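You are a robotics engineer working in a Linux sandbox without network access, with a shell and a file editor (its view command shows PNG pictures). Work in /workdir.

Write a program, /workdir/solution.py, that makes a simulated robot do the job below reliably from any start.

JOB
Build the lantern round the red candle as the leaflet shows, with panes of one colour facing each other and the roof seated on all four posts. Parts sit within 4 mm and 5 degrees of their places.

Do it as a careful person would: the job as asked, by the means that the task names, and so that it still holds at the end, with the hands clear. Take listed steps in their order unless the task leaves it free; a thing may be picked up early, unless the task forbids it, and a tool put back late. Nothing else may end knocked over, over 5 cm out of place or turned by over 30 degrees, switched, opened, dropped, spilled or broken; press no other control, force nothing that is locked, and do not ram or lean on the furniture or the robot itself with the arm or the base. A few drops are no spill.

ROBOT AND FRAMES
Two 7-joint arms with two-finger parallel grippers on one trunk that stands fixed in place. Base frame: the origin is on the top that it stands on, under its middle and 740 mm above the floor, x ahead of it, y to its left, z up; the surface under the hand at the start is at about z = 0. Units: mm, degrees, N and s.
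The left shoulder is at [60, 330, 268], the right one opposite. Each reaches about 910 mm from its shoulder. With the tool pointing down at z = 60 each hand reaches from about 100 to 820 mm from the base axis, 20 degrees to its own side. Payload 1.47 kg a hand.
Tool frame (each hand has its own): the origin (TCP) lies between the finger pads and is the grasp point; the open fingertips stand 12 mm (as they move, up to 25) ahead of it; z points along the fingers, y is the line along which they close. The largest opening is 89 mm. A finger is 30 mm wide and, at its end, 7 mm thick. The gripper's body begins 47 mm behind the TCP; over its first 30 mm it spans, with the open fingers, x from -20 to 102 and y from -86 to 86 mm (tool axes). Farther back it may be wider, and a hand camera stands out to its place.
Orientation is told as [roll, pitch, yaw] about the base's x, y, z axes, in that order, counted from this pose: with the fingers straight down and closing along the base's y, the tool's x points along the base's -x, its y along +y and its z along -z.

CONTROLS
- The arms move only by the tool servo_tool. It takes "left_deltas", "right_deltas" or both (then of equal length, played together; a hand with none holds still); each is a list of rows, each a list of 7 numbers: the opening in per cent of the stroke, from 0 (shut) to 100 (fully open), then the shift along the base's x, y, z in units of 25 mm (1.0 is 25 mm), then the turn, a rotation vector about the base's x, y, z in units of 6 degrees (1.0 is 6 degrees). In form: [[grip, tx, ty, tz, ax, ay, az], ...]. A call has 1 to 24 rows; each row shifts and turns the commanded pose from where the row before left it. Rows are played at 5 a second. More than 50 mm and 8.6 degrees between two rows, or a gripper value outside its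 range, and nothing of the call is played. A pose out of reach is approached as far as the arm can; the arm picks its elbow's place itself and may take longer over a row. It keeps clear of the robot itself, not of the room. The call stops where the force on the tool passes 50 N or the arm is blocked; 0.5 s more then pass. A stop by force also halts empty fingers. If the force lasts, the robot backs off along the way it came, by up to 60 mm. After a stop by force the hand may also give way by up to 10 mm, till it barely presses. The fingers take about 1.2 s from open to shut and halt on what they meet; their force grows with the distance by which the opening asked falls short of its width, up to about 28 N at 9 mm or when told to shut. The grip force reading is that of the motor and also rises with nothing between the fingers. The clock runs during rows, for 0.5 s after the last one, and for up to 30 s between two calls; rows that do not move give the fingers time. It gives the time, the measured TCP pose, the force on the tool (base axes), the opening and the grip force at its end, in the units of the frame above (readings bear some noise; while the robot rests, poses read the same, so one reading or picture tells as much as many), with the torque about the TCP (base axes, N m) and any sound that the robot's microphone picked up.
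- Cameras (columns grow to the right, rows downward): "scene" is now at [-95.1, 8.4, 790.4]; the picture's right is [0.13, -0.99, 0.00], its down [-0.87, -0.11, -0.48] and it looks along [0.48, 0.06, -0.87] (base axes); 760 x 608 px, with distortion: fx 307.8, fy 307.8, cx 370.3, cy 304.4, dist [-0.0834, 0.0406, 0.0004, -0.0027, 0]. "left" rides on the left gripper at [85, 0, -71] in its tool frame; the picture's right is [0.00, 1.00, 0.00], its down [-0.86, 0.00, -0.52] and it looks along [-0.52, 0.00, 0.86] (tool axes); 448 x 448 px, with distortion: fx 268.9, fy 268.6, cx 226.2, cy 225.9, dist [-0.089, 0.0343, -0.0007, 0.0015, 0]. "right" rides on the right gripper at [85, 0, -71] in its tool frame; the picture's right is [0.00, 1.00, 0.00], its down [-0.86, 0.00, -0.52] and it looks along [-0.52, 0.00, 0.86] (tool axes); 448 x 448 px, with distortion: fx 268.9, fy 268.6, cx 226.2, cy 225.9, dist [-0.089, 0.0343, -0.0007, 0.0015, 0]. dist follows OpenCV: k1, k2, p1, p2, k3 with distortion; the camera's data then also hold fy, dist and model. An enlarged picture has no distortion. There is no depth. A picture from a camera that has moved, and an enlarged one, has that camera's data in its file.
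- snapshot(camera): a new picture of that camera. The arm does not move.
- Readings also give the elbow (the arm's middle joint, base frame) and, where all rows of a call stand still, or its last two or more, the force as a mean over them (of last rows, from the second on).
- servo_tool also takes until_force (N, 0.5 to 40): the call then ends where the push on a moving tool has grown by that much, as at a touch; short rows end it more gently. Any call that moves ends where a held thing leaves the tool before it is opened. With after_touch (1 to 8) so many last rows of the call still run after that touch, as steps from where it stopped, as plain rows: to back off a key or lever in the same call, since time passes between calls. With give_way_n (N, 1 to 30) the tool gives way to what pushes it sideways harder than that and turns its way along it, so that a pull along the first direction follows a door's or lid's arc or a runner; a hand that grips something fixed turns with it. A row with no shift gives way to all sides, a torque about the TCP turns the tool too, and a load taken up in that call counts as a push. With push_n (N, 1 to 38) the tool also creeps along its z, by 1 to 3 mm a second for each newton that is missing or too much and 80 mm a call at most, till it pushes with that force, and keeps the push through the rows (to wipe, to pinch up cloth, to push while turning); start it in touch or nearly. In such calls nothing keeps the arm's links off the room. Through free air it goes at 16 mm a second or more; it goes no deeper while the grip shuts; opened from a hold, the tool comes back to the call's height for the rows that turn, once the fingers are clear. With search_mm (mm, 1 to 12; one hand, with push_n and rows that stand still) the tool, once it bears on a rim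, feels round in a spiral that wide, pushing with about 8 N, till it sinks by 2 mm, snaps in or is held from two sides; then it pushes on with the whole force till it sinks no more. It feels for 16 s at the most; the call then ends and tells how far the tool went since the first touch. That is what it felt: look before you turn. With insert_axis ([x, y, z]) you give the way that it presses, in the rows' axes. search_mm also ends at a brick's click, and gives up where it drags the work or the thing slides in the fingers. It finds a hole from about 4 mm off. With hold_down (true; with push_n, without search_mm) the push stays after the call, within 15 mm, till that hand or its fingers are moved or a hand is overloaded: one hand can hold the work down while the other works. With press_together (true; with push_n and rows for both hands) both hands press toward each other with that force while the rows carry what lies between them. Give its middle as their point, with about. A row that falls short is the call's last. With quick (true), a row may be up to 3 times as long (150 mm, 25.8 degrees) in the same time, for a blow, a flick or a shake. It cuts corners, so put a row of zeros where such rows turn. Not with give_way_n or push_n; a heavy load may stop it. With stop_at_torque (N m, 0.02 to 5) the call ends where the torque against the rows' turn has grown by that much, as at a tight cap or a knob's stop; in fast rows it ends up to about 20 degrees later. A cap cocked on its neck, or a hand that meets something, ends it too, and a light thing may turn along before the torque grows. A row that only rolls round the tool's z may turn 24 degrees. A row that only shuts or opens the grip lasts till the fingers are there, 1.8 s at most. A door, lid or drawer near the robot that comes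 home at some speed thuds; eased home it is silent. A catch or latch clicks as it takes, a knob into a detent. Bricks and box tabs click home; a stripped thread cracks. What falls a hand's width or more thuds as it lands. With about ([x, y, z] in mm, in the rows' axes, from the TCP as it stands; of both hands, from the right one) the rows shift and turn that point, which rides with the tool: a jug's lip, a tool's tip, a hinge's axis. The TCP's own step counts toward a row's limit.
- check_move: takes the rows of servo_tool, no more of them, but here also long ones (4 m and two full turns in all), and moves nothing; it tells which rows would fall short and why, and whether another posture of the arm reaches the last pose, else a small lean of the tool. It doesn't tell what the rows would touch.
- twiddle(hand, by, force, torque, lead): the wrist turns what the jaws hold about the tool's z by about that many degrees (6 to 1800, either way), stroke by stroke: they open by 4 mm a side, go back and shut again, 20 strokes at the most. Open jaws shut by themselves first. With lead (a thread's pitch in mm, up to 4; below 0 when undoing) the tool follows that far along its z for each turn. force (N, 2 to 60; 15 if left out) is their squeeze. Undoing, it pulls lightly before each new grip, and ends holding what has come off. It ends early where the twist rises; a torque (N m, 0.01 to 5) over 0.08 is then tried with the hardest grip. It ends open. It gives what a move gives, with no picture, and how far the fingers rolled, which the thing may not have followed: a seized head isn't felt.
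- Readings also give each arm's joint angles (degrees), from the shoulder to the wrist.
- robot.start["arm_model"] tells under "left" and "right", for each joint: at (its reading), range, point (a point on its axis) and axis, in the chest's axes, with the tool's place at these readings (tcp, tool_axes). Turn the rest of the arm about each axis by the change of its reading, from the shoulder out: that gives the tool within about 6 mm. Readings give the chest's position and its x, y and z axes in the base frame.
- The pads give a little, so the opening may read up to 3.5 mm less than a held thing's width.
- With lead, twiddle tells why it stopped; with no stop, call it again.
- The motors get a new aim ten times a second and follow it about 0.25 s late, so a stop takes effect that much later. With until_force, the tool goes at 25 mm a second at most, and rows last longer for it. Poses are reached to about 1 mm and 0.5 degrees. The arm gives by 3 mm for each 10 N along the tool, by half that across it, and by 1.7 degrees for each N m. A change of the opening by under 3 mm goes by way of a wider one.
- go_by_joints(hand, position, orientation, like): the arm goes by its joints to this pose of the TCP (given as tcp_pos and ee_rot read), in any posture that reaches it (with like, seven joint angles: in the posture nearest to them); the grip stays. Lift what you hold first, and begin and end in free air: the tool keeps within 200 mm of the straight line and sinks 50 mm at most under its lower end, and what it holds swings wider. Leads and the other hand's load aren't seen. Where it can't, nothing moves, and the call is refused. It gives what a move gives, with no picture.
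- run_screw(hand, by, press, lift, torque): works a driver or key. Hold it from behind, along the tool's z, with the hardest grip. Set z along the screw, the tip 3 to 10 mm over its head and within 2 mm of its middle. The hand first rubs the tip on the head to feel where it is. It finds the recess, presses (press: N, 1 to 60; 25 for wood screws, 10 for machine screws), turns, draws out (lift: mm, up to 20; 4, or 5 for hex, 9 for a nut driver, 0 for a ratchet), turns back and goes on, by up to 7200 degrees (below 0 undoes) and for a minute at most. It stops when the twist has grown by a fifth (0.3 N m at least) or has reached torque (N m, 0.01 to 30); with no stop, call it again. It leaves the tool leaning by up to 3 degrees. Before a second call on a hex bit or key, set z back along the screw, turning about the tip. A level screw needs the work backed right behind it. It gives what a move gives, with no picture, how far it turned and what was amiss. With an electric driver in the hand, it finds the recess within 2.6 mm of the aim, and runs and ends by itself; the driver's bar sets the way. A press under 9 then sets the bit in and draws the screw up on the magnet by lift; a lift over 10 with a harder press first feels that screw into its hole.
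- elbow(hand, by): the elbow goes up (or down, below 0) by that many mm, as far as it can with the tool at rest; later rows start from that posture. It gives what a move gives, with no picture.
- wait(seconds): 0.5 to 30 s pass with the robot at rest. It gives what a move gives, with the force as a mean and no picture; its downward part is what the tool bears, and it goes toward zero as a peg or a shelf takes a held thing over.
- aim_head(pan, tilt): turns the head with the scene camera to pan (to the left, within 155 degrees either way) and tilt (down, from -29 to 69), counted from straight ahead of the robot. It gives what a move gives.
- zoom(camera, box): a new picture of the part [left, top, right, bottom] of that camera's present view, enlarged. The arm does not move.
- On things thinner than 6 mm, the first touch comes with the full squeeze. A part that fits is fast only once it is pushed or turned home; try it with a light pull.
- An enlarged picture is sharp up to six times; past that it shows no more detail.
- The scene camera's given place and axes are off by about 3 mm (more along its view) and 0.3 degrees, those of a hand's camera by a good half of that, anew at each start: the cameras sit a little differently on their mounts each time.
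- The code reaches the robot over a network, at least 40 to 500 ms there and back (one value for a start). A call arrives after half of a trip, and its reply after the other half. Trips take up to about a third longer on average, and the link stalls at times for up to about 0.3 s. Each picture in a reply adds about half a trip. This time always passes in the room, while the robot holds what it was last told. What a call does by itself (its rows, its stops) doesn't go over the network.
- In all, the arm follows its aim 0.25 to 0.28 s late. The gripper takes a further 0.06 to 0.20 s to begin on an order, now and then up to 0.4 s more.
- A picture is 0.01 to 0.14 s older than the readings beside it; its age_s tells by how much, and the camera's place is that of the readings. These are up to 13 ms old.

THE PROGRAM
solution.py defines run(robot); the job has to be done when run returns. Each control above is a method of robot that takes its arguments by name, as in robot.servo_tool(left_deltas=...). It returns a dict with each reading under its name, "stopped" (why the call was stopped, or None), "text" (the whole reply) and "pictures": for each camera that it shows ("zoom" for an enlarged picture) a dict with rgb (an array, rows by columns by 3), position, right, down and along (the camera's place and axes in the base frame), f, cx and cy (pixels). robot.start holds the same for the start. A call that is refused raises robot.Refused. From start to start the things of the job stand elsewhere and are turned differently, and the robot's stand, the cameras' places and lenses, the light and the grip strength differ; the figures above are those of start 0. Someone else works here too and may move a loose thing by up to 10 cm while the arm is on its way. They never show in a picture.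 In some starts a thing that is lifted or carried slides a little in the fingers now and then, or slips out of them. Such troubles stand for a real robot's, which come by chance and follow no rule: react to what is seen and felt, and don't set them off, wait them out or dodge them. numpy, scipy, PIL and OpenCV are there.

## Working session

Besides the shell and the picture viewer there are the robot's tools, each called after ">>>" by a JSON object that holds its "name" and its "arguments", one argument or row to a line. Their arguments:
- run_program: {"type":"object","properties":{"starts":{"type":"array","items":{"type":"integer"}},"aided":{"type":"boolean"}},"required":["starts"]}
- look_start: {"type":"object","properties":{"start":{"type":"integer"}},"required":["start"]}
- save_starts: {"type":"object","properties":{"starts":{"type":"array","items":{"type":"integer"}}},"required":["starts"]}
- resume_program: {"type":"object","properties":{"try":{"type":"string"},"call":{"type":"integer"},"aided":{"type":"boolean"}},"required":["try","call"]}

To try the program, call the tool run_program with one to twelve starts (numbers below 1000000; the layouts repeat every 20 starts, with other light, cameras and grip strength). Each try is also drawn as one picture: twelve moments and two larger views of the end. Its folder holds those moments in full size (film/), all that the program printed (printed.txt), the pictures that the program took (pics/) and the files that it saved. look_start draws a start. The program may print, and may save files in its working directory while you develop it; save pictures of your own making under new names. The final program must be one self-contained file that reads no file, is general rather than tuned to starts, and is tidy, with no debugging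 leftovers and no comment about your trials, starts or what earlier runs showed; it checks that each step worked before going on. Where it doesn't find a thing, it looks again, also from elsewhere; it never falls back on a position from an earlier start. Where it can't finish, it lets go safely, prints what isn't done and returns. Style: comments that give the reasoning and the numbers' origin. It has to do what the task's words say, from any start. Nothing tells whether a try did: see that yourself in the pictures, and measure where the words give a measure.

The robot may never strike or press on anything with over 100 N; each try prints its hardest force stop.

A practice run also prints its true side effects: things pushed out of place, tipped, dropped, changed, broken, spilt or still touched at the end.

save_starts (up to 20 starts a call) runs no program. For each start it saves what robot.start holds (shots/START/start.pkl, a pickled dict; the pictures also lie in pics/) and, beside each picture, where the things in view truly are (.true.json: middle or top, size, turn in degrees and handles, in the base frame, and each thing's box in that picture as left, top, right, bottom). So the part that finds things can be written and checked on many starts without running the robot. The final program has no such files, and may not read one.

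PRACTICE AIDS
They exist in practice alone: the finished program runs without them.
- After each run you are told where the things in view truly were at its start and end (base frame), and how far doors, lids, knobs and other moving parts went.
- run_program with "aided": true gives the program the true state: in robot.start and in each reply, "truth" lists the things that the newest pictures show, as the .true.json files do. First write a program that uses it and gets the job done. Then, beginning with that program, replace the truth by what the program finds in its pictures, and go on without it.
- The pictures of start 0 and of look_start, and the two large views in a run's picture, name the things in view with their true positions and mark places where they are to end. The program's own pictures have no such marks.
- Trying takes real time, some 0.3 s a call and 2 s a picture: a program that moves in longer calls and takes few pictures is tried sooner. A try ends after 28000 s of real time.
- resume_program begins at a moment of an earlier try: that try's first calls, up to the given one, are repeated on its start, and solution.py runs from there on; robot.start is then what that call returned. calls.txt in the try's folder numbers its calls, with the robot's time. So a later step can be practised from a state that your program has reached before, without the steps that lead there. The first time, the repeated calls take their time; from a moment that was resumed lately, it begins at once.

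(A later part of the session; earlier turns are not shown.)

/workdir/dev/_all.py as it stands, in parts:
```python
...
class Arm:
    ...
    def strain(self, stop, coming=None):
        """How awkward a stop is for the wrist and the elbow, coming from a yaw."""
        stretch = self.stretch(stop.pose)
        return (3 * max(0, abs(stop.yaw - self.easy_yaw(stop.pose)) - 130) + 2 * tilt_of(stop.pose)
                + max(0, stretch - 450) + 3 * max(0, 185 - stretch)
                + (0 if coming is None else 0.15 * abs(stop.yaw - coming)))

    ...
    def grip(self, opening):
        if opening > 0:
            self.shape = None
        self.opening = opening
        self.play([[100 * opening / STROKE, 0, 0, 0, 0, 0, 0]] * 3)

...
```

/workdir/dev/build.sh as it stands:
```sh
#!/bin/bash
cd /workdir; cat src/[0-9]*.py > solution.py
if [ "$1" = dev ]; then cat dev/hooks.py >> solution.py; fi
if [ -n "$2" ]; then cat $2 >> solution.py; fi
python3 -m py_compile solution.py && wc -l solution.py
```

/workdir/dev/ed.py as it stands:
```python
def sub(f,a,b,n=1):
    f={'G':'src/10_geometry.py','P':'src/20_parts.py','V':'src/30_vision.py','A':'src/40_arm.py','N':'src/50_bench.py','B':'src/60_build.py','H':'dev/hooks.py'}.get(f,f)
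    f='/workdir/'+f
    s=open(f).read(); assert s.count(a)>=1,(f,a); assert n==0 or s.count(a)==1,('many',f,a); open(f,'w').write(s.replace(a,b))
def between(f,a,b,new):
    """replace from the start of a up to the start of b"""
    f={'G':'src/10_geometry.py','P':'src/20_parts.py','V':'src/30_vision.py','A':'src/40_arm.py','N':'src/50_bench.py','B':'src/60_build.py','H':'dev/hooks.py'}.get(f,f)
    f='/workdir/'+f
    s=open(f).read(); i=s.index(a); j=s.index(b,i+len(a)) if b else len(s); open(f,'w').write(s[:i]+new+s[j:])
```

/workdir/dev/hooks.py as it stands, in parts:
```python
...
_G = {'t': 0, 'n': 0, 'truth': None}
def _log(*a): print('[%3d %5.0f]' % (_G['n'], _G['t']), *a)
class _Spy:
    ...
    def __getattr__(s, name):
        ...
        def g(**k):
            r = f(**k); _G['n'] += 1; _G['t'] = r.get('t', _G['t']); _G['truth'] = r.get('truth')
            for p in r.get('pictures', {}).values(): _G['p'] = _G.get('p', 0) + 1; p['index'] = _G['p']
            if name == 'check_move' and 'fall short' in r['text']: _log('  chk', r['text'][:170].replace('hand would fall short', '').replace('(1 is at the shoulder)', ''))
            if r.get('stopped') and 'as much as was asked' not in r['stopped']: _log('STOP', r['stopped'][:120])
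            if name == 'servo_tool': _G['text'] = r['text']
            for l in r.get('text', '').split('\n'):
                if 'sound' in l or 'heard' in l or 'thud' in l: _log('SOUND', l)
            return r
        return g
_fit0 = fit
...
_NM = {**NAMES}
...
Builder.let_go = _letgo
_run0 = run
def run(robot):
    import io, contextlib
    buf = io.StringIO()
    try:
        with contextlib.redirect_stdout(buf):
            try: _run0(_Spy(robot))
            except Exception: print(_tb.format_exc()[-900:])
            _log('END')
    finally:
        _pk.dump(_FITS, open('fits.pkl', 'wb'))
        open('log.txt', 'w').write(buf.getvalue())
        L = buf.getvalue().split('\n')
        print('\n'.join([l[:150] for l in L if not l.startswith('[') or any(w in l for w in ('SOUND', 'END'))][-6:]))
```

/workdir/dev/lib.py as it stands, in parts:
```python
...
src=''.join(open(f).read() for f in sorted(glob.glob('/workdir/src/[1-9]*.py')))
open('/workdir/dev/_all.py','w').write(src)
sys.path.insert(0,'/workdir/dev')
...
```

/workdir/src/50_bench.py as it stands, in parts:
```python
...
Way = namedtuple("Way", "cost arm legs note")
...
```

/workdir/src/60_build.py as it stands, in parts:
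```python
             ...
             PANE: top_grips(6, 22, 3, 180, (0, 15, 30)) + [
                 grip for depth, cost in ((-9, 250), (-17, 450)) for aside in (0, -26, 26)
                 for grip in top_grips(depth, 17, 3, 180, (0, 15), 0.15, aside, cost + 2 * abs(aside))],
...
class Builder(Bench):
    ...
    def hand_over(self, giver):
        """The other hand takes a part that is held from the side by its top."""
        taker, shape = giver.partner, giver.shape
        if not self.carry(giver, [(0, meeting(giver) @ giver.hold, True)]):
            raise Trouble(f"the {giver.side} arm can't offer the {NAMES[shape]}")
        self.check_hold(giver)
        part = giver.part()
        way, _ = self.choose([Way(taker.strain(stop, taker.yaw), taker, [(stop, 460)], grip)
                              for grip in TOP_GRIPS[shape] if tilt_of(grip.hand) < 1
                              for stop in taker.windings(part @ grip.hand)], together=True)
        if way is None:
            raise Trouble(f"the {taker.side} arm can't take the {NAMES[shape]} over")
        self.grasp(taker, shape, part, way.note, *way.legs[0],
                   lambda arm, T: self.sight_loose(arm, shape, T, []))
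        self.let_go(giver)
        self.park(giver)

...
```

```bash
cd /workdir && grep -v "fit pick_out" runs/020_start0/log.txt | sed -n '/DROP/,$p' | cut -c1-200 | head -30; echo ------; grep -v "  fit " runs/020_start3/log.txt | sed -n '/DROP/,$p' | grep -v -E "feel|felt|hold|enter|set_down|let go|chk" | cut -c1-230 | head -90
```

```text
[ 64    78] DROP candle [492.7 294.6 246.7]
Trouble: the candle has slipped out of the fingers.
[ 64    78] >> back_off
[ 65    80] >> find_stray
[ 65    80] >> scout 220
[ 78   100]   scouted 0.83 (array([458.09, 328.35,  24.26]), np.float64(90.4332621285279))
[ 78   100] >> scout 60
[ 91   131]   scouted 0.78 (array([458.25, 328.35,  25.05]), np.float64(89.95894493812001))
[ 94   149]   wick 0.25
[ 97   152]   wick 0.06125635
[ 97   152] >> fetch_loose
Trouble: no arm can take the candle from where it is.
[ 97   152] >> back_off
[ 98   153] >> fetch_loose
Trouble: no arm can take the candle from where it is.
[ 98   153] >> back_off
[ 98   153] >> fetch_loose
Trouble: no arm can take the candle from where it is.
[ 98   153] >> back_off
[ 98   153] >> fetch_loose
Trouble: no arm can take the candle from where it is.
[ 98   153] >> back_off
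[ 98   153] >> fetch_loose
Trouble: no arm can take the candle from where it is.
[ 98   153] >> back_off
[ 98   153] >> fetch_loose
Trouble: no arm can take the candle from where it is.
[ 98   153] >> back_off
[ 98   153] >> fetch_loose
Trouble: no arm can take the candle from where it is.
------
[ 64    86] DROP candle [332.2 150.7 247.1]
Trouble: the candle has slipped out of the fingers.
[ 64    86] >> back_off
[ 65    88] >> find_stray
[ 65    88] >> scout 220
[ 77   103]   scouted 0.76 (array([271.98,  67.68,  24.56]), np.float64(90.09571292065206))
[ 77   103] >> scout 60
[ 90   137]   scouted 0.69 (array([272.23,  67.62,  25.34]), np.float64(90.77265702380396))
[ 93   154]   wick 0.25
[ 96   158]   wick 0.9597086
[ 96   158] >> fetch_loose
[ 97   158]   plan left cost 572 [(array([288.,  -7., 101.]), 90, 'tilt 40'), (array([275.,  46.,  36.]), 90, 'tilt 40'), (array([ 159., -175.,   57.]), 30, 'tilt 50')]
[106   174] >> stow
[113   191] >> fetch_loose
[114   191]   plan left cost 0 [(array([ 301., -123.,  147.]), 240, 'tilt 0'), (array([ 301., -123.,   62.]), 240, 'tilt 0'), (array([413., 141.,  78.]), 239, 'tilt 0')]
[126   218] >> install
[136   234]   miss [0.43 0.15] z -1.76 aim [0. 0.]
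[140   239]   miss [-0.48  0.3 ] z -0.96 aim [-0.4 -0.1]
[147   249]   seated True
[147   249] >> fetch_post
[152   251]   plan left cost 3 [(array([416., 308., 226.]), 109, 'tilt 0'), (array([416., 308., 141.]), 109, 'tilt 0'), (array([462., 188., 142.]), 89, 'tilt 0')]
[163   271] SOUND heard: thud
[163   271] DROP post [418.6 309.7 259.6]
Trouble: the post has slipped out of the fingers.
[163   271] >> back_off
[163   271] >> find_stray
[163   271] >> scout 220
[175   284]   scouted 0.87 (array([352.77, 284.85,  30.65]), np.float64(106.65197295396439))
[175   284] >> scout 60
[188   320]   scouted 0.85 (array([352.64, 284.76,  31.47]), np.float64(106.93258217822668))
[188   320] >> fetch_loose
[188   320] >> park
[191   337]   plan right cost 263 [(array([270., 257., 113.]), 19, 'tilt 17'), (array([294., 264.,  31.]), 19, 'tilt 17'), (array([310., -40., 380.]), -270, 'tilt 45')]
[201   358] >> hand_over
[217   386] >> park
[221   393] >> install
[236   415]   seated True
[236   415] >> fetch_post
[241   418]   plan left cost 10 [(array([398., 360., 227.]), 109, 'tilt 0'), (array([398., 360., 142.]), 109, 'tilt 0'), (array([460.,  92., 142.]), 179, 'tilt 0')]
[253   440] >> install
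[269   464]   seated True
[269   464] >> fetch_post
[274   468]   plan left cost 3 [(array([380., 412., 227.]), 109, 'tilt 0'), (array([380., 412., 142.]), 109, 'tilt 0'), (array([462., 188., 142.]), 88, 'tilt 0')]
[285   487] >> install
[300   511]   seated True
[300   511] >> fetch_post
[305   514]   plan left cost 24 [(array([362., 464., 227.]), 109, 'tilt 0'), (array([362., 464., 142.]), 109, 'tilt 0'), (array([366., 190., 142.]), 269, 'tilt 0')]
[317   536] >> install
[327   552]   miss [0.42 0.23] z -1.41 aim [0. 0.]
[331   558]   miss [-0.47  0.34] z -1.21 aim [-0.3 -0.1]
[339   569]   seated True
[339   569] >> fetch_pane
[339   569] >> park
[345   577]   panes {0: 'amber', 1: 'frosted', 2: 'frosted', 3: 'amber'}
[346   577]   plan right cost 293 [(array([ 449., -240.,  222.]), -181, 'tilt 0'), (array([ 449., -240.,  137.]), -181, 'tilt 0'), (array([412.,  93., 153.]), -181, 'tilt 0')]
[358   600] >> install
[384   643]   seated True
[384   643] >> fetch_pane
[388   646]   panes {1: 'frosted', 2: 'frosted', 3: 'amber'}
[388   646] >> park
[390   652] STOP stopped in row 13 (right hand): the arm was blocked (forearm on something outside); the commanded pose is now the measur
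[390   652]   SHORT [ 354.6 -412.5  380.5] [ 330. -450.  390.] "t: 651.6\nleft_tcp_pos: [329.9, 450.0, 389.4]\nleft_ee_rot: [0.0, -0.3, -91.4]\nleft_contact_force: [0.9, -0.5, -0.3]\nleft_wrist_torque: [0.0, 0.0, 0.0]\nleft_grippe
Trouble: the right arm fell short (stopped in row 13 (right hand): the arm was blocked (forearm on something outside); the commanded pose is now the measured one).
[390   652] >> back_off
[390   652] >> fetch_pane
[394   654]   panes {1: 'frosted', 2: 'frosted', 3: 'amber'}
[394   654] >> park
[396   660] STOP stopped in row 13 (right hand): the arm was blocked (forearm on something outside); the commanded pose is now the measur
[396   660]   SHORT [ 368.4 -393.5  372.8] [ 330. -450.  390.] "t: 660.5\nleft_tcp_pos: [329.7, 450.2, 389.5]\nleft_ee_rot: [0.0, -0.3, -91.3]\nleft_contact_force: [1.0, 0.6, -0.9]\nleft_wrist_torque: [-0.01, -0.01, -0.01]\nleft_g
Trouble: the right arm fell short (stopped in row 13 (right hand): the arm was blocked (forearm on something outside); the commanded pose is now the measured one).
[396   660] >> back_off
[396   660] >> fetch_pane
[400   663]   panes {1: 'frosted', 2: 'frosted', 3: 'amber'}
[400   663] >> park
[402   669] STOP stopped in row 13 (right hand): the arm was blocked (forearm on something outside); the commanded pose is now the measur
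[402   669]   SHORT [ 361.7 -397.6  375.3] [ 330. -450.  390.] "t: 669.3\nleft_tcp_pos: [329.7, 450.2, 389.5]\nleft_ee_rot: [0.0, -0.3, -91.3]\nleft_contact_force: [0.4, -0.6, -0.1]\nleft_wrist_torque: [0.0, -0.02, -0.02]\nleft_gr
Trouble: the right arm fell short (stopped in row 13 (right hand): the arm was blocked (forearm on something outside); the commanded pose is now the measured one).
[402   669] >> back_off
[402   669] >> fetch_pane
[406   672]   panes {1: 'frosted', 2: 'frosted', 3: 'amber'}
[406   672] >> park
[408   678] STOP stopped in row 13 (right hand): the arm was blocked (forearm on something outside); the commanded pose is now the measur
[408   678]   SHORT [ 361.6 -403.3  375.8] [ 330. -450.  390.] "t: 677.6\nleft_tcp_pos: [329.8, 450.0, 389.5]\nleft_ee_rot: [0.0, -0.3, -91.3]\nleft_contact_force: [0.4, 0.5, -0.4]\nleft_wrist_torque: [0.02, -0.03, 0.01]\nleft_gri
Trouble: the right arm fell short (stopped in row 13 (right hand): the arm was blocked (forearm on something outside); the commanded pose is now the measured one).
[408   678] >> back_off
[408   678] >> fetch_pane
[412   680]   panes {1: 'frosted', 2: 'frosted', 3: 'amber'}
[412   680] >> park
[414   687] STOP stopped in row 13 (right hand): the arm was blocked (forearm on something outside); the commanded pose is now the measur
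[414   687]   SHORT [ 357.4 -404.9  376.6] [ 330. -450.  390.] "t: 686.8\nleft_tcp_pos: [329.8, 449.8, 389.4]\nleft_ee_rot: [0.0, -0.3, -91.3]\nleft_contact_force: [-0.5, 0.3, 0.9]\nleft_wrist_torque: [0.02, -0.02, 0.03]\nleft_gri
```

View /workdir/runs/020_start3/film.png

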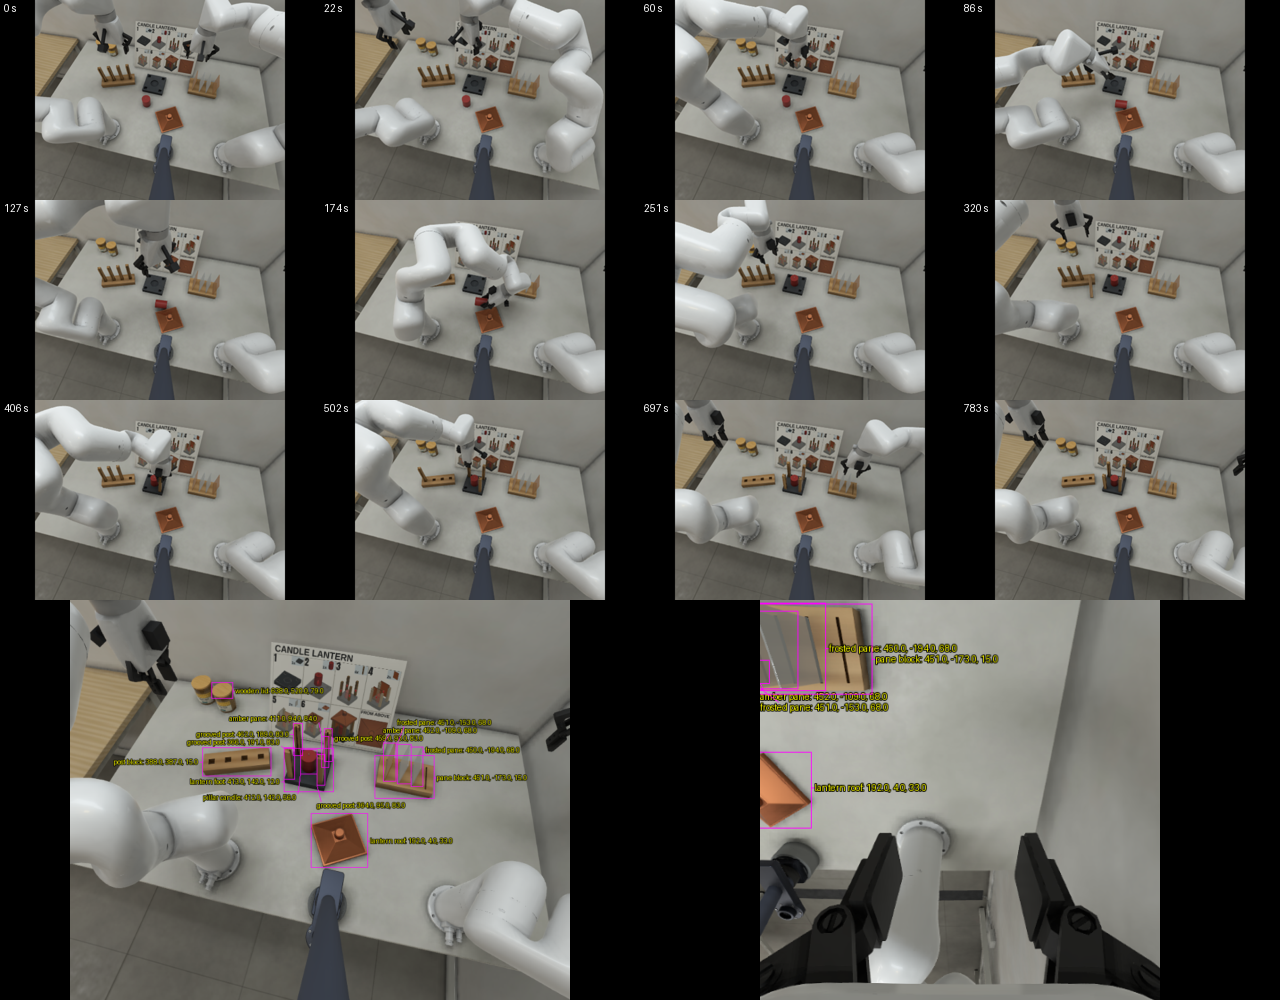

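```bash
cd /workdir && for s in 5 9; do echo "---- $s"; grep -v "  fit " runs/020_start$s/log.txt | sed -n '/DROP/,$p' | grep -v -E "feel|felt|hold|enter|set_down|let go|chk|back_off|>> scout|>> fetch_p|>> park|miss|>> install" | cut -c1-200 | sed 's/array//g; s/np.float64//g' | awk '!s[substr($0,12)]++ || /seated/' | head -70; done
```

```text
---- 5
[ 63    77] DROP candle [258.1 237.1 209.6]
Trouble: the candle has slipped out of the fingers.
[ 64    78] >> find_stray
[ 76    92]   scouted 0.87 (([270.87, 148.83,  25.06]), (90.36295139233407))
[ 89   122]   scouted 0.74 (([270.85, 148.53,  25.81]), (89.6609046897599))
[ 92   140]   wick 0.96299106
[ 95   142]   wick 0.04643762
[ 95   142] >> fetch_loose
[ 98   146]   plan right cost 365 [(([279.,  73., 102.]), -79, 'tilt 40'), (([274., 127.,  37.]), -79, 'tilt 40'), (([159., 175.,  57.]), -210, 'tilt 50')]
[108   163] >> stow
[124   187]   plan right cost 1 [(([179.,  90., 147.]), -210, 'tilt 0'), (([179.,  90.,  62.]), -210, 'tilt 0'), (([349.,  14.,  78.]), -204, 'tilt 0')]
[149   228]   seated True
[156   237]   plan left cost 5 [(([444., 157., 227.]), 128, 'tilt 0'), (([444., 157., 142.]), 128, 'tilt 0'), (([392.,  67., 142.]), 96, 'tilt 0')]
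[182   277]   seated True
[187   279]   plan left cost 5 [(([411., 201., 227.]), 127, 'tilt 0'), (([411., 201., 142.]), 127, 'tilt 0'), (([306., -39., 142.]), 96, 'tilt 0')]
[199   298] SOUND heard: thud
[199   298] DROP post [399.9 167.7 319. ]
Trouble: the post has slipped out of the fingers.
[211   311]   scouted 0.95 (([401.18, 168.36, 105.11]), (0.11799223337448461))
[224   341]   scouted 0.50 (([401.27, 168.7 , 107.51]), (0.08457972236080911))
[237   372]   scouted 0.82 (([401.01, 168.45, 105.02]), (0.08847730097045693))
[250   406]   scouted 0.73 (([400.95, 168.4 , 105.81]), (0.15385144681287424))
[254   424]   plan left cost 5 [(([402., 168., 249.]), 213, 'tilt 0'), (([401., 168., 164.]), 213, 'tilt 0'), (([306., -39., 142.]), 186, 'tilt 0')]
[281   463]   seated True
[286   466]   plan left cost 9 [(([378., 244., 227.]), 127, 'tilt 0'), (([378., 244., 142.]), 127, 'tilt 0'), (([296.,  57., 142.]), 186, 'tilt 0')]
[312   505]   seated True
[317   508]   plan left cost 5 [(([344., 288., 226.]), 128, 'tilt 0'), (([344., 288., 141.]), 128, 'tilt 0'), (([402., -28., 142.]), 96, 'tilt 0')]
[344   549]   seated True
[350   557]   panes {0: 'amber', 1: 'frosted', 2: 'frosted', 3: 'amber'}
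[351   557]   plan right cost 251 [(([ 454., -335.,  222.]), -180, 'tilt 0'), (([ 454., -335.,  137.]), -180, 'tilt 0'), (([354., -33., 153.]), -174, 'tilt 0')]
[390   619]   seated True
[394   622]   panes {1: 'frosted', 2: 'frosted', 3: 'amber'}
[395   622]   plan right cost 251 [(([ 455., -203.,  222.]), -180, 'tilt 0'), (([ 455., -203.,  137.]), -180, 'tilt 0'), (([344.,  62., 153.]), -174, 'tilt 0')]
[433   684]   seated True
[437   687]   panes {1: 'frosted', 2: 'frosted'}
[438   687]   plan right cost 263 [(([ 454., -291.,  222.]), -180, 'tilt 0'), (([ 454., -291.,  137.]), -180, 'tilt 0'), (([397.,  19., 153.]), -264, 'tilt 0')]
[449   704] SOUND heard: thud, thud
[449   704] DROP pane [ 458.7 -291.6  275.2]
Trouble: the pane has slipped out of the fingers.
[461   717]   scouted 0.77 (([ 308.22, -366.06,    0.03]), (90.08875944753133))
[474   745]   scouted 0.87 (([ 308.34, -366.29,    1.88]), (90.34665034746942))
[475   745]   plan right cost 92 [(([ 312., -406.,   95.]), -264, 'tilt 0'), (([ 312., -406.,   10.]), -264, 'tilt 0'), (([310., -40., 380.]), -270, 'tilt 45')]
[486   771] >> hand_over
[534   845]   seated True
[540   854]   panes {2: 'frosted'}
[541   854]   plan right cost 14 [(([ 455., -247.,  207.]), -180, 'tilt 0'), (([ 455., -247.,  122.]), -180, 'tilt 0'), (([301.,   9., 138.]), -84, 'tilt 0')]
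[579   914]   seated True
[579   914] >> inspect
[587   917]   plan right cost 13 [(([ 166., -100.,  150.]), -199, 'tilt 0'), (([ 166., -100.,   66.]), -199, 'tilt 0'), (([349.,  14., 214.]), -234, 'tilt 0')]
[599   941] DROP roof [243.6 -52.2 250.3]
Trouble: the roof has slipped out of the fingers.
[611   954]   scouted 0.71 (([ 317.8 , -139.02,   68.42]), (43.6818599368106))
[624   991]   scouted 0.74 (([ 317.75, -138.95,   68.84]), (43.726518246501634))
[625   991]   plan right cost 111 [(([ 386., -103.,  162.]), -263, 'tilt 39'), (([ 337., -125.,   96.]), -263, 'tilt 39'), (([352.,  13., 216.]), -204, 'tilt 12')]
Trouble: the fingers closed to 0.0 mm, not on the roof.
[645  1031]   plan right cost 127 [(([ 389., -119.,  166.]), -266, 'tilt 37'), (([ 339., -126.,   98.]), -266, 'tilt 37'), (([354.,  12., 218.]), -204, 'tilt 22')]
[664  1056]   plan right cost 179 [(([ 403., -114.,  153.]), -238, 'tilt 48'), (([ 341., -126.,   96.]), -238, 'tilt 48'), (([350.,   9., 218.]), -264, 'tilt 22')]
[683  1079]   plan right cost 192 [(([ 373., -115.,  175.]), -293, 'tilt 27'), (([ 337., -126.,   99.]), -293, 'tilt 27'), (([352.,  10., 218.]), -234, 'tilt 22')]
Trouble: the fingers closed to 0.2 mm, not on the roof.
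[702  1104]   plan right cost 307 [(([ 377., -101.,  167.]), -291, 'tilt 34'), (([ 336., -125.,   96.]), -291, 'tilt 34'), (([351.,  12., 216.]), -234, 'tilt 12')]
[721  1129]   plan right cost 411 [(([ 386., -103.,  162.]), -263, 'tilt 39'), (([ 337., -125.,   96.]), -263, 'tilt 39'), (([352.,  13., 216.]), -204, 'tilt 12')]
[740  1153]   plan right cost 427 [(([ 389., -119.,  166.]), -266, 'tilt 37'), (([ 339., -126.,   98.]), -266, 'tilt 37'), (([354.,  12., 218.]), -204, 'tilt 22')]
[759  1178]   plan right cost 479 [(([ 403., -114.,  153.]), -238, 'tilt 48'), (([ 341., -126.,   96.]), -238, 'tilt 48'), (([350.,   9., 218.]), -264, 'tilt 22')]
[778  1202]   plan right cost 490 [(([ 373., -115.,  175.]), -293, 'tilt 27'), (([ 337., -126.,   99.]), -293, 'tilt 27'), (([352.,  10., 218.]), -234, 'tilt 22')]
Trouble: the fingers closed to 0.1 mm, not on the roof.
[797  1227]   plan right cost 613 [(([ 377., -101.,  167.]), -291, 'tilt 34'), (([ 336., -125.,   96.]), -291, 'tilt 34'), (([351.,  12., 216.]), -234, 'tilt 12')]
[816  1252]   plan right cost 711 [(([ 386., -103.,  162.]), -263, 'tilt 39'), (([ 337., -125.,   96.]), -263, 'tilt 39'), (([352.,  13., 216.]), -204, 'tilt 12')]
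[835  1277]   plan right cost 727 [(([ 389., -119.,  166.]), -266, 'tilt 37'), (([ 339., -126.,   98.]), -266, 'tilt 37'), (([354.,  12., 218.]), -204, 'tilt 22')]
[854  1301]   plan right cost 780 [(([ 403., -114.,  153.]), -238, 'tilt 48'), (([ 341., -126.,   96.]), -238, 'tilt 48'), (([350.,   9., 218.]), -264, 'tilt 22')]
[873  1325]   plan right cost 788 [(([ 373., -115.,  175.]), -293, 'tilt 27'), (([ 337., -126.,   99.]), -293, 'tilt 27'), (([352.,  10., 218.]), -234, 'tilt 22')]
---- 9
[ 65    86] DROP candle [102.   93.4 158.5]
Trouble: the candle has slipped out of the fingers.
[ 67    89] >> find_stray
[ 82   116]   scouted 0.91 (([121.7 , 122.39,  35.83]), (0.0867902572634035))
[ 94   146]   scouted 0.87 (([121.58, 122.43,  35.69]), (0.1931335879336418))
[ 94   146] >> fetch_loose
[ 97   165]   plan right cost 26 [(([122., 122., 147.]), -189, 'tilt 0'), (([122., 122.,  62.]), -189, 'tilt 0'), (([340.,  34.,  78.]), -194, 'tilt 0')]
[122   210]   seated True
[129   219]   plan left cost 2 [(([292., 207., 227.]), 88, 'tilt 0'), (([292., 207., 142.]), 88, 'tilt 0'), (([398.,  69., 142.]), 76, 'tilt 0')]
[141   242] DROP post [319.2 107.7 319.4]
Trouble: the post has slipped out of the fingers.
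[153   256]   scouted 0.90 (([386.8 , 180.38,  10.11]), (90.07407480731742))
[166   292]   scouted 0.81 (([387.14, 180.51,   9.17]), (89.95206836726312))
[167   292]   plan left cost 96 [(([416., 233., 112.]), 240, 'tilt 1'), (([417., 233.,  27.]), 240, 'tilt 1'), (([310.,  40., 380.]), 270, 'tilt 45')]
[176   320] >> hand_over
[210   376]   seated True
[217   384]   plan left cost 2 [(([294., 261., 227.]), 88, 'tilt 0'), (([294., 261., 142.]), 88, 'tilt 0'), (([282.,  -1., 142.]), 76, 'tilt 0')]
[243   430]   seated True
[248   435]   plan left cost 2 [(([296., 316., 227.]), 268, 'tilt 0'), (([296., 316., 142.]), 268, 'tilt 0'), (([398.,  69., 142.]), 256, 'tilt 0')]
[273   481]   seated True
[278   484]   plan left cost 25 [(([298., 371., 227.]), 88, 'tilt 0'), (([298., 371., 142.]), 88, 'tilt 0'), (([305.,  92., 142.]), 256, 'tilt 0')]
[306   535]   seated True
[312   543]   panes {0: 'amber', 1: 'frosted', 2: 'frosted', 3: 'amber'}
[313   543]   plan right cost 252 [(([ 377., -275.,  222.]), -179, 'tilt 0'), (([ 377., -275.,  137.]), -179, 'tilt 0'), (([351.,  81., 153.]), -194, 'tilt 0')]
[351   609]   seated True
[355   613]   panes {1: 'frosted', 2: 'frosted', 3: 'amber'}
[356   613]   plan right cost 252 [(([ 374., -143.,  222.]), -179, 'tilt 0'), (([ 374., -143.,  137.]), -179, 'tilt 0'), (([329., -12., 153.]), -194, 'tilt 0')]
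[396   679]   seated True
[400   682]   panes {1: 'frosted', 2: 'frosted'}
[401   682]   plan right cost 261 [(([ 376., -231.,  222.]), -179, 'tilt 0'), (([ 376., -231.,  137.]), -179, 'tilt 0'), (([387.,  22., 153.]), -104, 'tilt 0')]
[413   704] DROP pane [350.3 -39.6 316.1]
Trouble: the pane has slipped out of the fingers.
[425   718]   scouted 0.78 (([280.59, -92.28,   9.6 ]), (82.96661082337596))
[438   744]   scouted 0.64 (([281.07, -92.15,  10.08]), (81.67882609476936))
[441   758]   plan left cost 343 [(([277., -95., 105.]), 28, 'tilt 8'), (([ 266., -100.,   21.]), 28, 'tilt 8'), (([310.,  40., 380.]), 270, 'tilt 45')]
[471   812] >> stow
[485   836] SOUND heard: thud
[500   855]   scouted 0.87 (([153.33, 148.45,   3.66]), (89.70273351342942))
[513   873]   scouted 0.90 (([153.62, 147.97,   2.6 ]), (90.95593121327936))
[516   883]   plan right cost 144 [(([153., 164.,  96.]), -90, 'tilt 1'), (([154., 166.,  11.]), -90, 'tilt 1'), (([310., -40., 380.]), -270, 'tilt 45')]
[564   969]   scouted 0.75 (([162.82,  62.23,   3.28]), (88.95384005744559))
[577   995]   scouted 0.71 (([163.17,  62.12,   2.49]), (92.38110578486459))
[580  1007]   plan right cost 345 [(([144.,  93.,  97.]), -61, 'tilt 3'), (([144.,  97.,  12.]), -61, 'tilt 3'), (([310., -40., 380.]), -270, 'tilt 45')]
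Trouble: the fingers closed to 0.0 mm, not on the pane.
[595  1038]   plan right cost 423 [(([155.,  74.,  96.]), -61, 'tilt 3'), (([154.,  77.,  11.]), -61, 'tilt 3'), (([310., -40., 380.]), -270, 'tilt 45')]
Trouble: the fingers closed to 58.5 mm, not on the pane.
Trouble: the pane isn't where it was.
[627  1089]   scouted 0.79 (([139.87,  53.22,   4.79]), (90.15973112735274))
[640  1115]   scouted 0.76 (([140.03,  52.84,   2.62]), (90.10675200526397))
[641  1115]   plan left cost 448 [(([163.,  20.,  96.]), 122, 'tilt 1'), (([161.,  19.,  11.]), 122, 'tilt 1'), (([310.,  40., 380.]), 270, 'tilt 45')]
[697  1218]   seated True
[701  1222]   panes {2: 'frosted'}
[702  1222]   plan right cost 11 [(([ 376., -187.,  207.]), -179, 'tilt 0'), (([ 376., -187.,  122.]), -179, 'tilt 0'), (([294.,  45., 138.]), -104, 'tilt 0')]
[739  1284]   seated True
[739  1284] >> inspect
[749  1293]   plan left cost 42 [(([ 188., -193.,  150.]), 123, 'tilt 0'), (([ 188., -193.,   66.]), 123, 'tilt 0'), (([340.,  34., 214.]), 106, 'tilt 0')]
[760  1314] DROP roof [ 177.4 -184.9  196.1]
Trouble: the roof has slipped out of the fingers.
[776  1341]   scouted 0.88 (([ 175.26, -180.2 ,   33.01]), (0.3125847962242646))
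[789  1371]   scouted 0.42 (([ 173.21, -176.82,   44.37]), (9.071481917015728))
[801  1403]   scouted 0.82 (([ 175.43, -180.36,   33.17]), (0.18909342844031593))
[814  1434]   scouted 0.41 (([ 172.53, -176.64,   45.17]), (9.68171500261476))
[827  1467]   scouted 0.75 (([ 175.39, -180.34,   32.68]), (0.1457482435395051))
[839  1499]   scouted 0.46 (([ 175.64, -178.77,   40.79]), (5.327579663825898))
[852  1534]   scouted 0.80 (([ 171.24, -183.08,   52.  ]), (5.388007046205773))
[864  1566]   scouted 0.43 (([ 174.84, -179.35,   41.64]), (4.905392162401824))
[877  1600]   scouted 0.52 (([ 528.74, -203.73,   75.57]), (106.04006933815096))
[890  1639]   scouted 0.33 (([ 466.5 , -143.46,   76.17]), (67.78511411487776))
[904  1677]   scouted 0.26 (([269.93, 248.15,  66.48]), (85.4661649426472))
[917  1714]   scouted 0.35 (([501.09, 115.43,  77.63]), (96.70573334363917))
```

View /workdir/runs/020_start5/film.png

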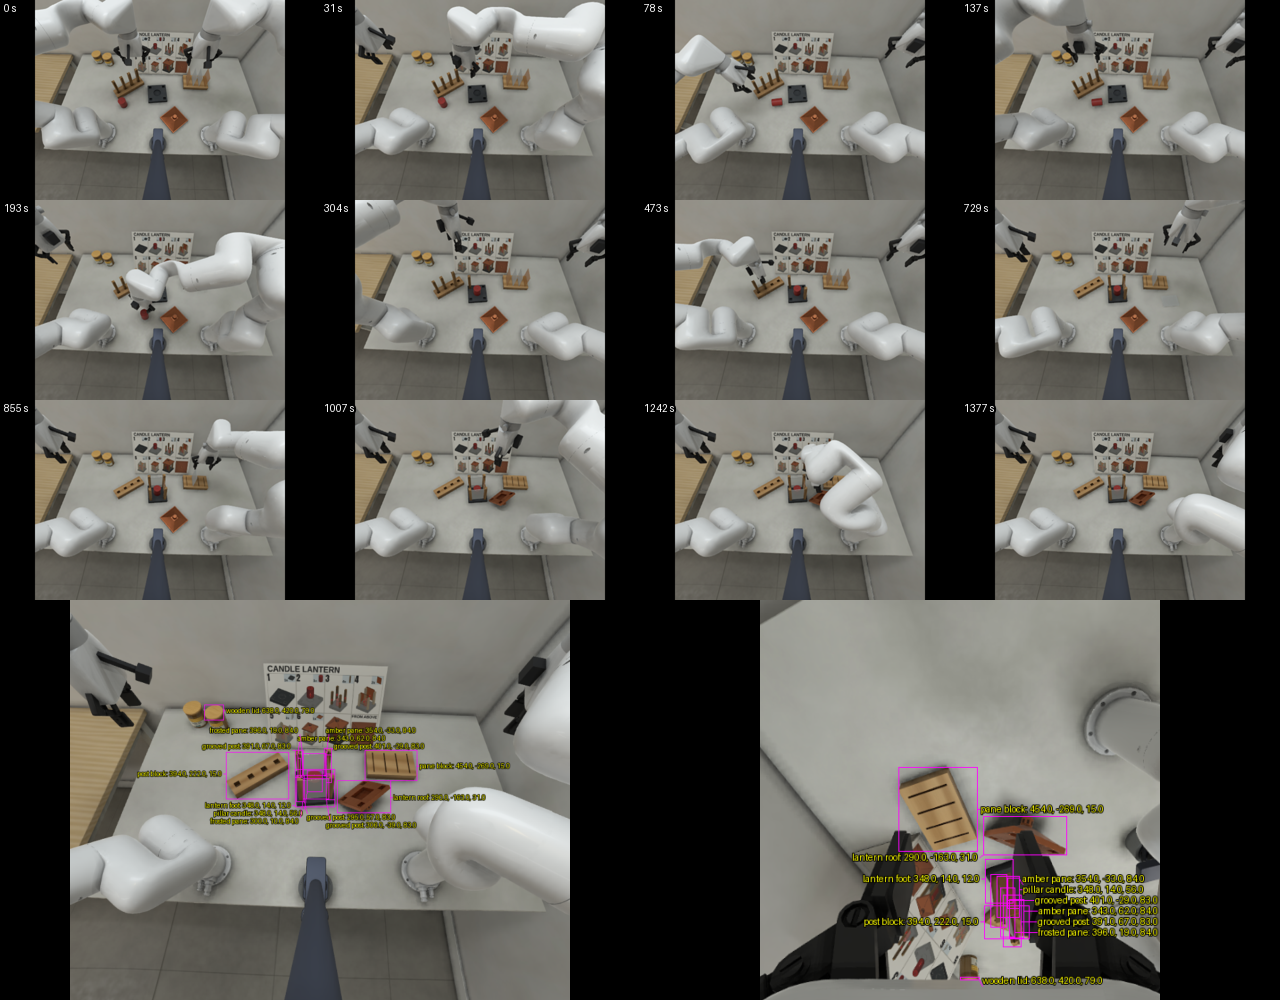

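```bash
cd /workdir && awk '{n=substr($0,2,3)+0; if (/^\[/) k=n; if (k>=441 && k<=660) print}' runs/020_start9/log.txt | grep -v -E "pick_out|listcomp|>> scout|back_off" | cut -c1-210 | sed 's/array//g; s/np.float64//g' | head -120
```

```text
[441   758]   plan left cost 343 [(([277., -95., 105.]), 28, 'tilt 8'), (([ 266., -100.,   21.]), 28, 'tilt 8'), (([310.,  40., 380.]), 270, 'tilt 45')]
[445   767]   fit sight_loose pane s0.90 n125 d [-0.53  0.11 -0.99  0.23 -0.1  -0.07] at [332.3 -64.2   1.4] -61.6
[447   768]   fit sight_loose pane s0.93 n125 d [-0.16 -0.25 -0.37 -0.1  -0.01  0.03] at [331.9 -64.2   1.7] -61.6
[450   773]   feel grasp False lowest 13.92 off [-0.41 -0.96  0.41] F [-0.2  0.  -1.1]
[451   774]   feel grasp False lowest 6.83 off [-0.32 -0.21  0.34] F [ 0.2  0.5 -1.1]
[453   779] >> hand_over
[458   791]   fit check_hold pane s0.80 n125 d [ 0.05  0.07 -0.44  0.24  0.4   0.14] at [309.3 -21.5 427. ] 179.8
[458   791]   hold [78.04 -0.05 -9.02  0.43 90.05 -0.2 ] w 85.9
[462   796]   fit sight_loose pane s0.93 n76 d [-0.92 -0.29  0.51 -0.35  0.05  0.03] at [310.2 -21.7 427.6] 179.8
[464   798]   fit sight_loose pane s0.91 n76 d [-0.22  0.22  0.37 -0.02  0.23 -0.02] at [310.4 -22.1 427.7] 179.7
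[465   801]   feel grasp False lowest 426.54 off [-2.19 -1.46 -0.82] F [0.2 0.1 0.5]
[466   803]   feel grasp False lowest 422.38 off [-0.42  0.45 -0.12] F [-0.3  0.   0.6]
[467   805]   let go pane top at [309.26 -21.55 427.  ] on foot [-61.27  16.6  427.  ] tilt 45.2 F [ 0.9 -0.1 -1. ]
[469   808] >> park
[471   812] >> stow
[472   812]   chk right : row 2, 3 (row 2: the arm would meet the other arm; short by 56.0 mm and 26.0 degrees; another posture of the arm reaches the last pose)
[473   812]   chk right : row 3, 4 (row 3: the arm would meet the other arm; short by 101.0 mm and 15.0 degrees; another posture of the arm reaches the last pose)
[474   812]   chk right : row 3, 4 (row 3: the arm would meet the other arm; short by 74.0 mm and 22.0 degrees; another posture of the arm reaches the last pose)
[475   812]   chk right : row 4, 5 (row 4: the arm would meet the other arm; short by 104.0 mm and 13.0 degrees; another posture of the arm reaches the last pose)
[480   825]   fit check_hold pane s0.99 n97 d [ 2.67  0.62 -0.26 -0.21 -0.3   0.21] at [150.7 121.4 129.4] 0.2
[480   825]   hold [-23.66   0.62  -8.84  -0.21  -0.25   0.22] w 2.8
[483   833]   feel lower True lowest -0.47 off [ 3.   -0.3  13.91] F [-1.2  0.2  0.3]
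[483   833]   let go pane top at [153.25 119.18  85.66] on foot [ 37.69 201.94  85.66] tilt 45.1 F [-1.2  0.2  0.3]
[485   836] SOUND heard: thud
[485   836] >> find_stray
[485   836] >> park
[491   845]   chk left : row 4 (row 4: joint 1, 7 at its end ; short by 3.0 mm and 16.0 degrees; another posture of the arm reaches the last pose
[492   845]   chk left : row 4 (row 4: joint 1, 7 at its end ; short by 3.0 mm and 16.0 degrees; another posture of the arm reaches the last pose
[493   845]   chk left : row 4 (row 4: joint 1, 7 at its end ; short by 3.0 mm and 16.0 degrees; another posture of the arm reaches the last pose
[494   845]   chk left : row 4 (row 4: joint 1, 7 at its end ; short by 3.0 mm and 16.0 degrees; another posture of the arm reaches the last pose
[500   855]   scouted 0.87 (([153.33, 148.45,   3.66]), (89.70273351342942))
[504   863]   chk left : row 3 (row 3: joint 1, 7 at its end ; short by 11.0 mm and 20.0 degrees; another posture of the arm reaches the last pos
[505   863]   chk left : row 3 (row 3: joint 1, 7 at its end ; short by 11.0 mm and 20.0 degrees; another posture of the arm reaches the last pos
[506   863]   chk left : row 3 (row 3: joint 1, 7 at its end ; short by 11.0 mm and 20.0 degrees; another posture of the arm reaches the last pos
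[507   863]   chk left : row 3 (row 3: joint 1, 7 at its end ; short by 11.0 mm and 20.0 degrees; another posture of the arm reaches the last pos
[513   873]   scouted 0.90 (([153.62, 147.97,   2.6 ]), (90.95593121327936))
[513   873] >> fetch_loose
[513   873] >> park
[516   883]   plan right cost 144 [(([153., 164.,  96.]), -90, 'tilt 1'), (([154., 166.,  11.]), -90, 'tilt 1'), (([310., -40., 380.]), -270, 'tilt 45')]
[519   889]   fit sight_loose pane s0.85 n125 d [-0.46 -0.2   0.77 -0.75 -0.23 -0.11] at [153.4  87.2   1.4] 0.2
[521   891]   fit sight_loose pane s0.90 n125 d [-0.29  0.26  0.26 -0.09  0.01 -0.02] at [153.1  86.9   1.6] 0.2
[524   896]   feel grasp False lowest 5.11 off [0.23 0.29 0.39] F [0.7 0.  0.3]
[525   898]   feel grasp True lowest 0.51 off [0.62 0.37 2.79] F [ 0.3 -0.3  0.7]
[527   902] >> hand_over
[531   912]   fit check_hold pane s0.89 n116 d [-1.15  0.53  0.32 -0.05  0.   -0.05] at [311.   25.2 429.7] -180.0
[531   912]   hold [ 79.12  -1.15 -11.65  -0.04  89.87  -0.04] w 84.9
[535   918]   fit sight_loose pane s0.81 n91 d [-0.04 -1.86 -0.43  0.05  0.21  0.2 ] at [311.1  26.2 428.1] -179.7
[537   919]   fit sight_loose pane s0.78 n91 d [ 0.61  0.16 -0.4   0.15 -0.37  0.54] at [310.5  25.8 427.9] -179.3
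[538   922]   feel grasp False lowest 414.98 off [-3.28  0.39 -0.31] F [ 0.2 -0.6  0.6]
[539   924]   feel grasp False lowest 410.31 off [-0.28  0.53 -0.05] F [-0.4  0.3  0.3]
[540   926]   let go pane top at [311.04  25.22 429.74] on foot [-15.45  26.14 429.74] tilt 44.7 F [ 0.1  0.1 -1. ]
[542   929] >> park
[544   932] >> stow
[548   941]   fit check_hold pane s0.88 n104 d [ 0.8  -0.7   0.22 -0.71 -0.03  0.33] at [181.8  29.7 131.4] 30.0
[548   941]   hold [ 26.47  -0.7  -16.91  -0.72  -0.19   0.33] w 2.8
[550   948]   feel lower True lowest -9.33 off [0.6  0.2  5.15] F [ 0.1 -0.5  0.7]
[550   948]   let go pane top at [179.81  29.66  76.22] on foot [-42.79 154.58  76.22] tilt 45.3 F [ 0.1 -0.5  0.7]
[552   952] SOUND heard: thud
[552   952] >> find_stray
[564   969]   scouted 0.75 (([162.82,  62.23,   3.28]), (88.95384005744559))
[577   995]   scouted 0.71 (([163.17,  62.12,   2.49]), (92.38110578486459))
[577   995] >> fetch_loose
[577   995] >> park
[580  1007]   plan right cost 345 [(([144.,  93.,  97.]), -61, 'tilt 3'), (([144.,  97.,  12.]), -61, 'tilt 3'), (([310., -40., 380.]), -270, 'tilt 45')]
[584  1015]   fit sight_loose pane s0.81 n125 d [-0.11  0.77  1.65 -1.75 -0.11 -0.75] at [193.4   8.4   0.7] 29.5
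[586  1017]   fit sight_loose pane s0.84 n125 d [-0.1   0.92 -0.61 -0.62 -0.04 -0.37] at [193.    8.9   1.6] 29.1
[589  1022]   feel grasp False lowest 4.88 off [0.71 0.01 0.37] F [ 0.5  0.  -0.7]
[590  1023]   feel grasp True lowest 1.97 off [ 0.84 -0.27  4.17] F [-0.2  0.8 -0.5]
Trouble: the fingers closed to 0.0 mm, not on the pane.
[594  1038] >> fetch_loose
[595  1038]   plan right cost 423 [(([155.,  74.,  96.]), -61, 'tilt 3'), (([154.,  77.,  11.]), -61, 'tilt 3'), (([310., -40., 380.]), -270, 'tilt 45')]
[598  1040]   fit sight_loose pane s0.69 n125 d [-6.27  2.67 -1.39 -0.68  0.49 -1.35] at [186.6   8.    2.6] 29.5
[600  1041]   fit sight_loose pane s0.93 n125 d [-0.38 -1.11  1.36 -1.67  0.39  0.08] at [186.9   6.6   1.5] 30.0
[603  1046]   feel grasp False lowest 4.87 off [-0.43 -0.04 -0.12] F [0.3 0.1 0. ]
[604  1047]   feel grasp True lowest 2.25 off [0.62 0.58 4.28] F [-0.2 -0.4 -0.4]
Trouble: the fingers closed to 58.5 mm, not on the pane.
[608  1059] >> fetch_loose
[609  1059]   plan right cost 423 [(([155.,  74.,  96.]), -61, 'tilt 3'), (([154.,  77.,  11.]), -61, 'tilt 3'), (([310., -40., 380.]), -270, 'tilt 45')]
[612  1061]   fit sight_loose pane s0.19 n125 d [ 0.21  1.66 -3.77 -0.73  1.26 -1.16] at [191.   13.3   1.8] 30.5
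Trouble: the pane isn't where it was.
[613  1065] >> find_stray
[613  1065] >> park
[627  1089]   scouted 0.79 (([139.87,  53.22,   4.79]), (90.15973112735274))
[640  1115]   scouted 0.76 (([140.03,  52.84,   2.62]), (90.10675200526397))
[640  1115] >> fetch_loose
[641  1115]   plan left cost 448 [(([163.,  20.,  96.]), 122, 'tilt 1'), (([161.,  19.,  11.]), 122, 'tilt 1'), (([310.,  40., 380.]), 270, 'tilt 45')]
[644  1128]   fit sight_loose pane s0.81 n125 d [-0.42  1.72  0.49 -0.06 -0.08 -1.13] at [107.9 104.1   1. ] 31.8
[646  1130]   fit sight_loose pane s0.85 n125 d [-0.21 -0.5  -0.23 -0.02  0.03 -0.17] at [107.8 103.8   1.5] 31.6
[649  1134]   feel grasp False lowest 4.80 off [ 0.43 -0.29  0.12] F [0.9 0.  1. ]
[650  1136]   feel grasp True lowest 0.62 off [ 0.42 -0.2   3.02] F [ 1.1 -0.9  0.4]
[652  1140] >> hand_over
[656  1149]   fit check_hold pane s0.70 n101 d [-0.2  -0.72 -0.12  0.4  -0.08  0.13] at [309.  -39.8 445. ] -179.7
[656  1149]   hold [101.85   0.2  -11.68   0.04  89.48   0.17] w 85.1
[660  1155]   fit sight_loose pane s0.87 n146 d [-0.64  0.44 -0.63 -0.44 -0.39 -0.2 ] at [309.6 -39.7 444.2] -179.8
```

```bash
cd /workdir && cat > /tmp/e6.py <<'E'
import sys; sys.path.insert(0,'/workdir/dev')
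from ed import *
sub('H',"            if name == 'servo_tool': _G['text'] = r['text']\n","""            if name == 'servo_tool': _G['text'] = r['text']
            if name in ('servo_tool', 'elbow'): _ELB.append((_G['n'], name, 'left' if 'left_deltas' in k or k.get('hand') == 'left' else 'right', {q: r[q] for q in r if q.endswith(('_elbow', 'angles', 'tcp_pos', 'ee_rot'))}))
            if name == 'elbow': _log('ELBOW', k, r['text'][-200:].replace('\\n', ' | '))
""")
sub('H',"_G = {","_ELB = []; _STATES = {}\n_G = {")
sub('H',"        _pk.dump(_FITS, open('fits.pkl', 'wb'))\n","        _pk.dump(_FITS, open('fits.pkl', 'wb')); _pk.dump(_ELB, open('elb.pkl', 'wb')); _pk.dump(_STATES, open('states.pkl', 'wb'))\n")
sub('H',"_run0 = run\n",'''_SH = {v: k for k, v in _NM.items()}
def _enc(x):
    if isinstance(x, Shape): return ('SHAPE', _NM[x])
    if isinstance(x, dict): return {_enc(k): _enc(v) for k, v in x.items()}
    if isinstance(x, (list, tuple, set)): return type(x)(_enc(v) for v in x)
    return x
def _dec(x):
    if isinstance(x, tuple) and len(x) == 2 and isinstance(x[0], str) and x[0] == 'SHAPE': return _SH[x[1]]
    if isinstance(x, dict): return {_dec(k): _dec(v) for k, v in x.items()}
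    if isinstance(x, (list, tuple, set)): return type(x)(_dec(v) for v in x)
    return x
_BK = ('where', 'stale', 'far', 'stock', 'placed', 'surveyed', 'colours', 'lost')
_AK = ('opening', 'yaw', 'aim', 'shape', 'hold', 'held_width', 'free_width', 'white', 'camera', 'mount', 'calibrated')
_adv = Builder.advance
def _advance(s):
    import copy
    _STATES[_G['n']] = copy.deepcopy(({k: _enc(getattr(s, k)) for k in _BK}, [{k: _enc(getattr(a, k)) for k in _AK} for a in s.arms], [a in s.busy for a in s.arms]))
    _log('@state'); return _adv(s)
Builder.advance = _advance
def _restore(s, state):
    b, arms, busy = state
    for k, v in b.items(): setattr(s, k, _dec(v))
    for a, d in zip(s.arms, arms):
        for k, v in d.items(): setattr(a, k, _dec(v))
    s.busy = {a for a, f in zip(s.arms, busy) if f}
_run0 = run
''')
# hand-over grips, offsets, second pass
sub('B',"Way(taker.strain(stop, taker.yaw), taker, [(stop, 460)], grip)","Way(grip.cost + taker.strain(stop, taker.yaw), taker, [(stop, 460)], grip)")
sub('B',"for aside in (0, -26, 26)","for aside in (0, -20, 20)")
E
python3 /tmp/e6.py; dev/build.sh dev
```

```text
2188 solution.py
```

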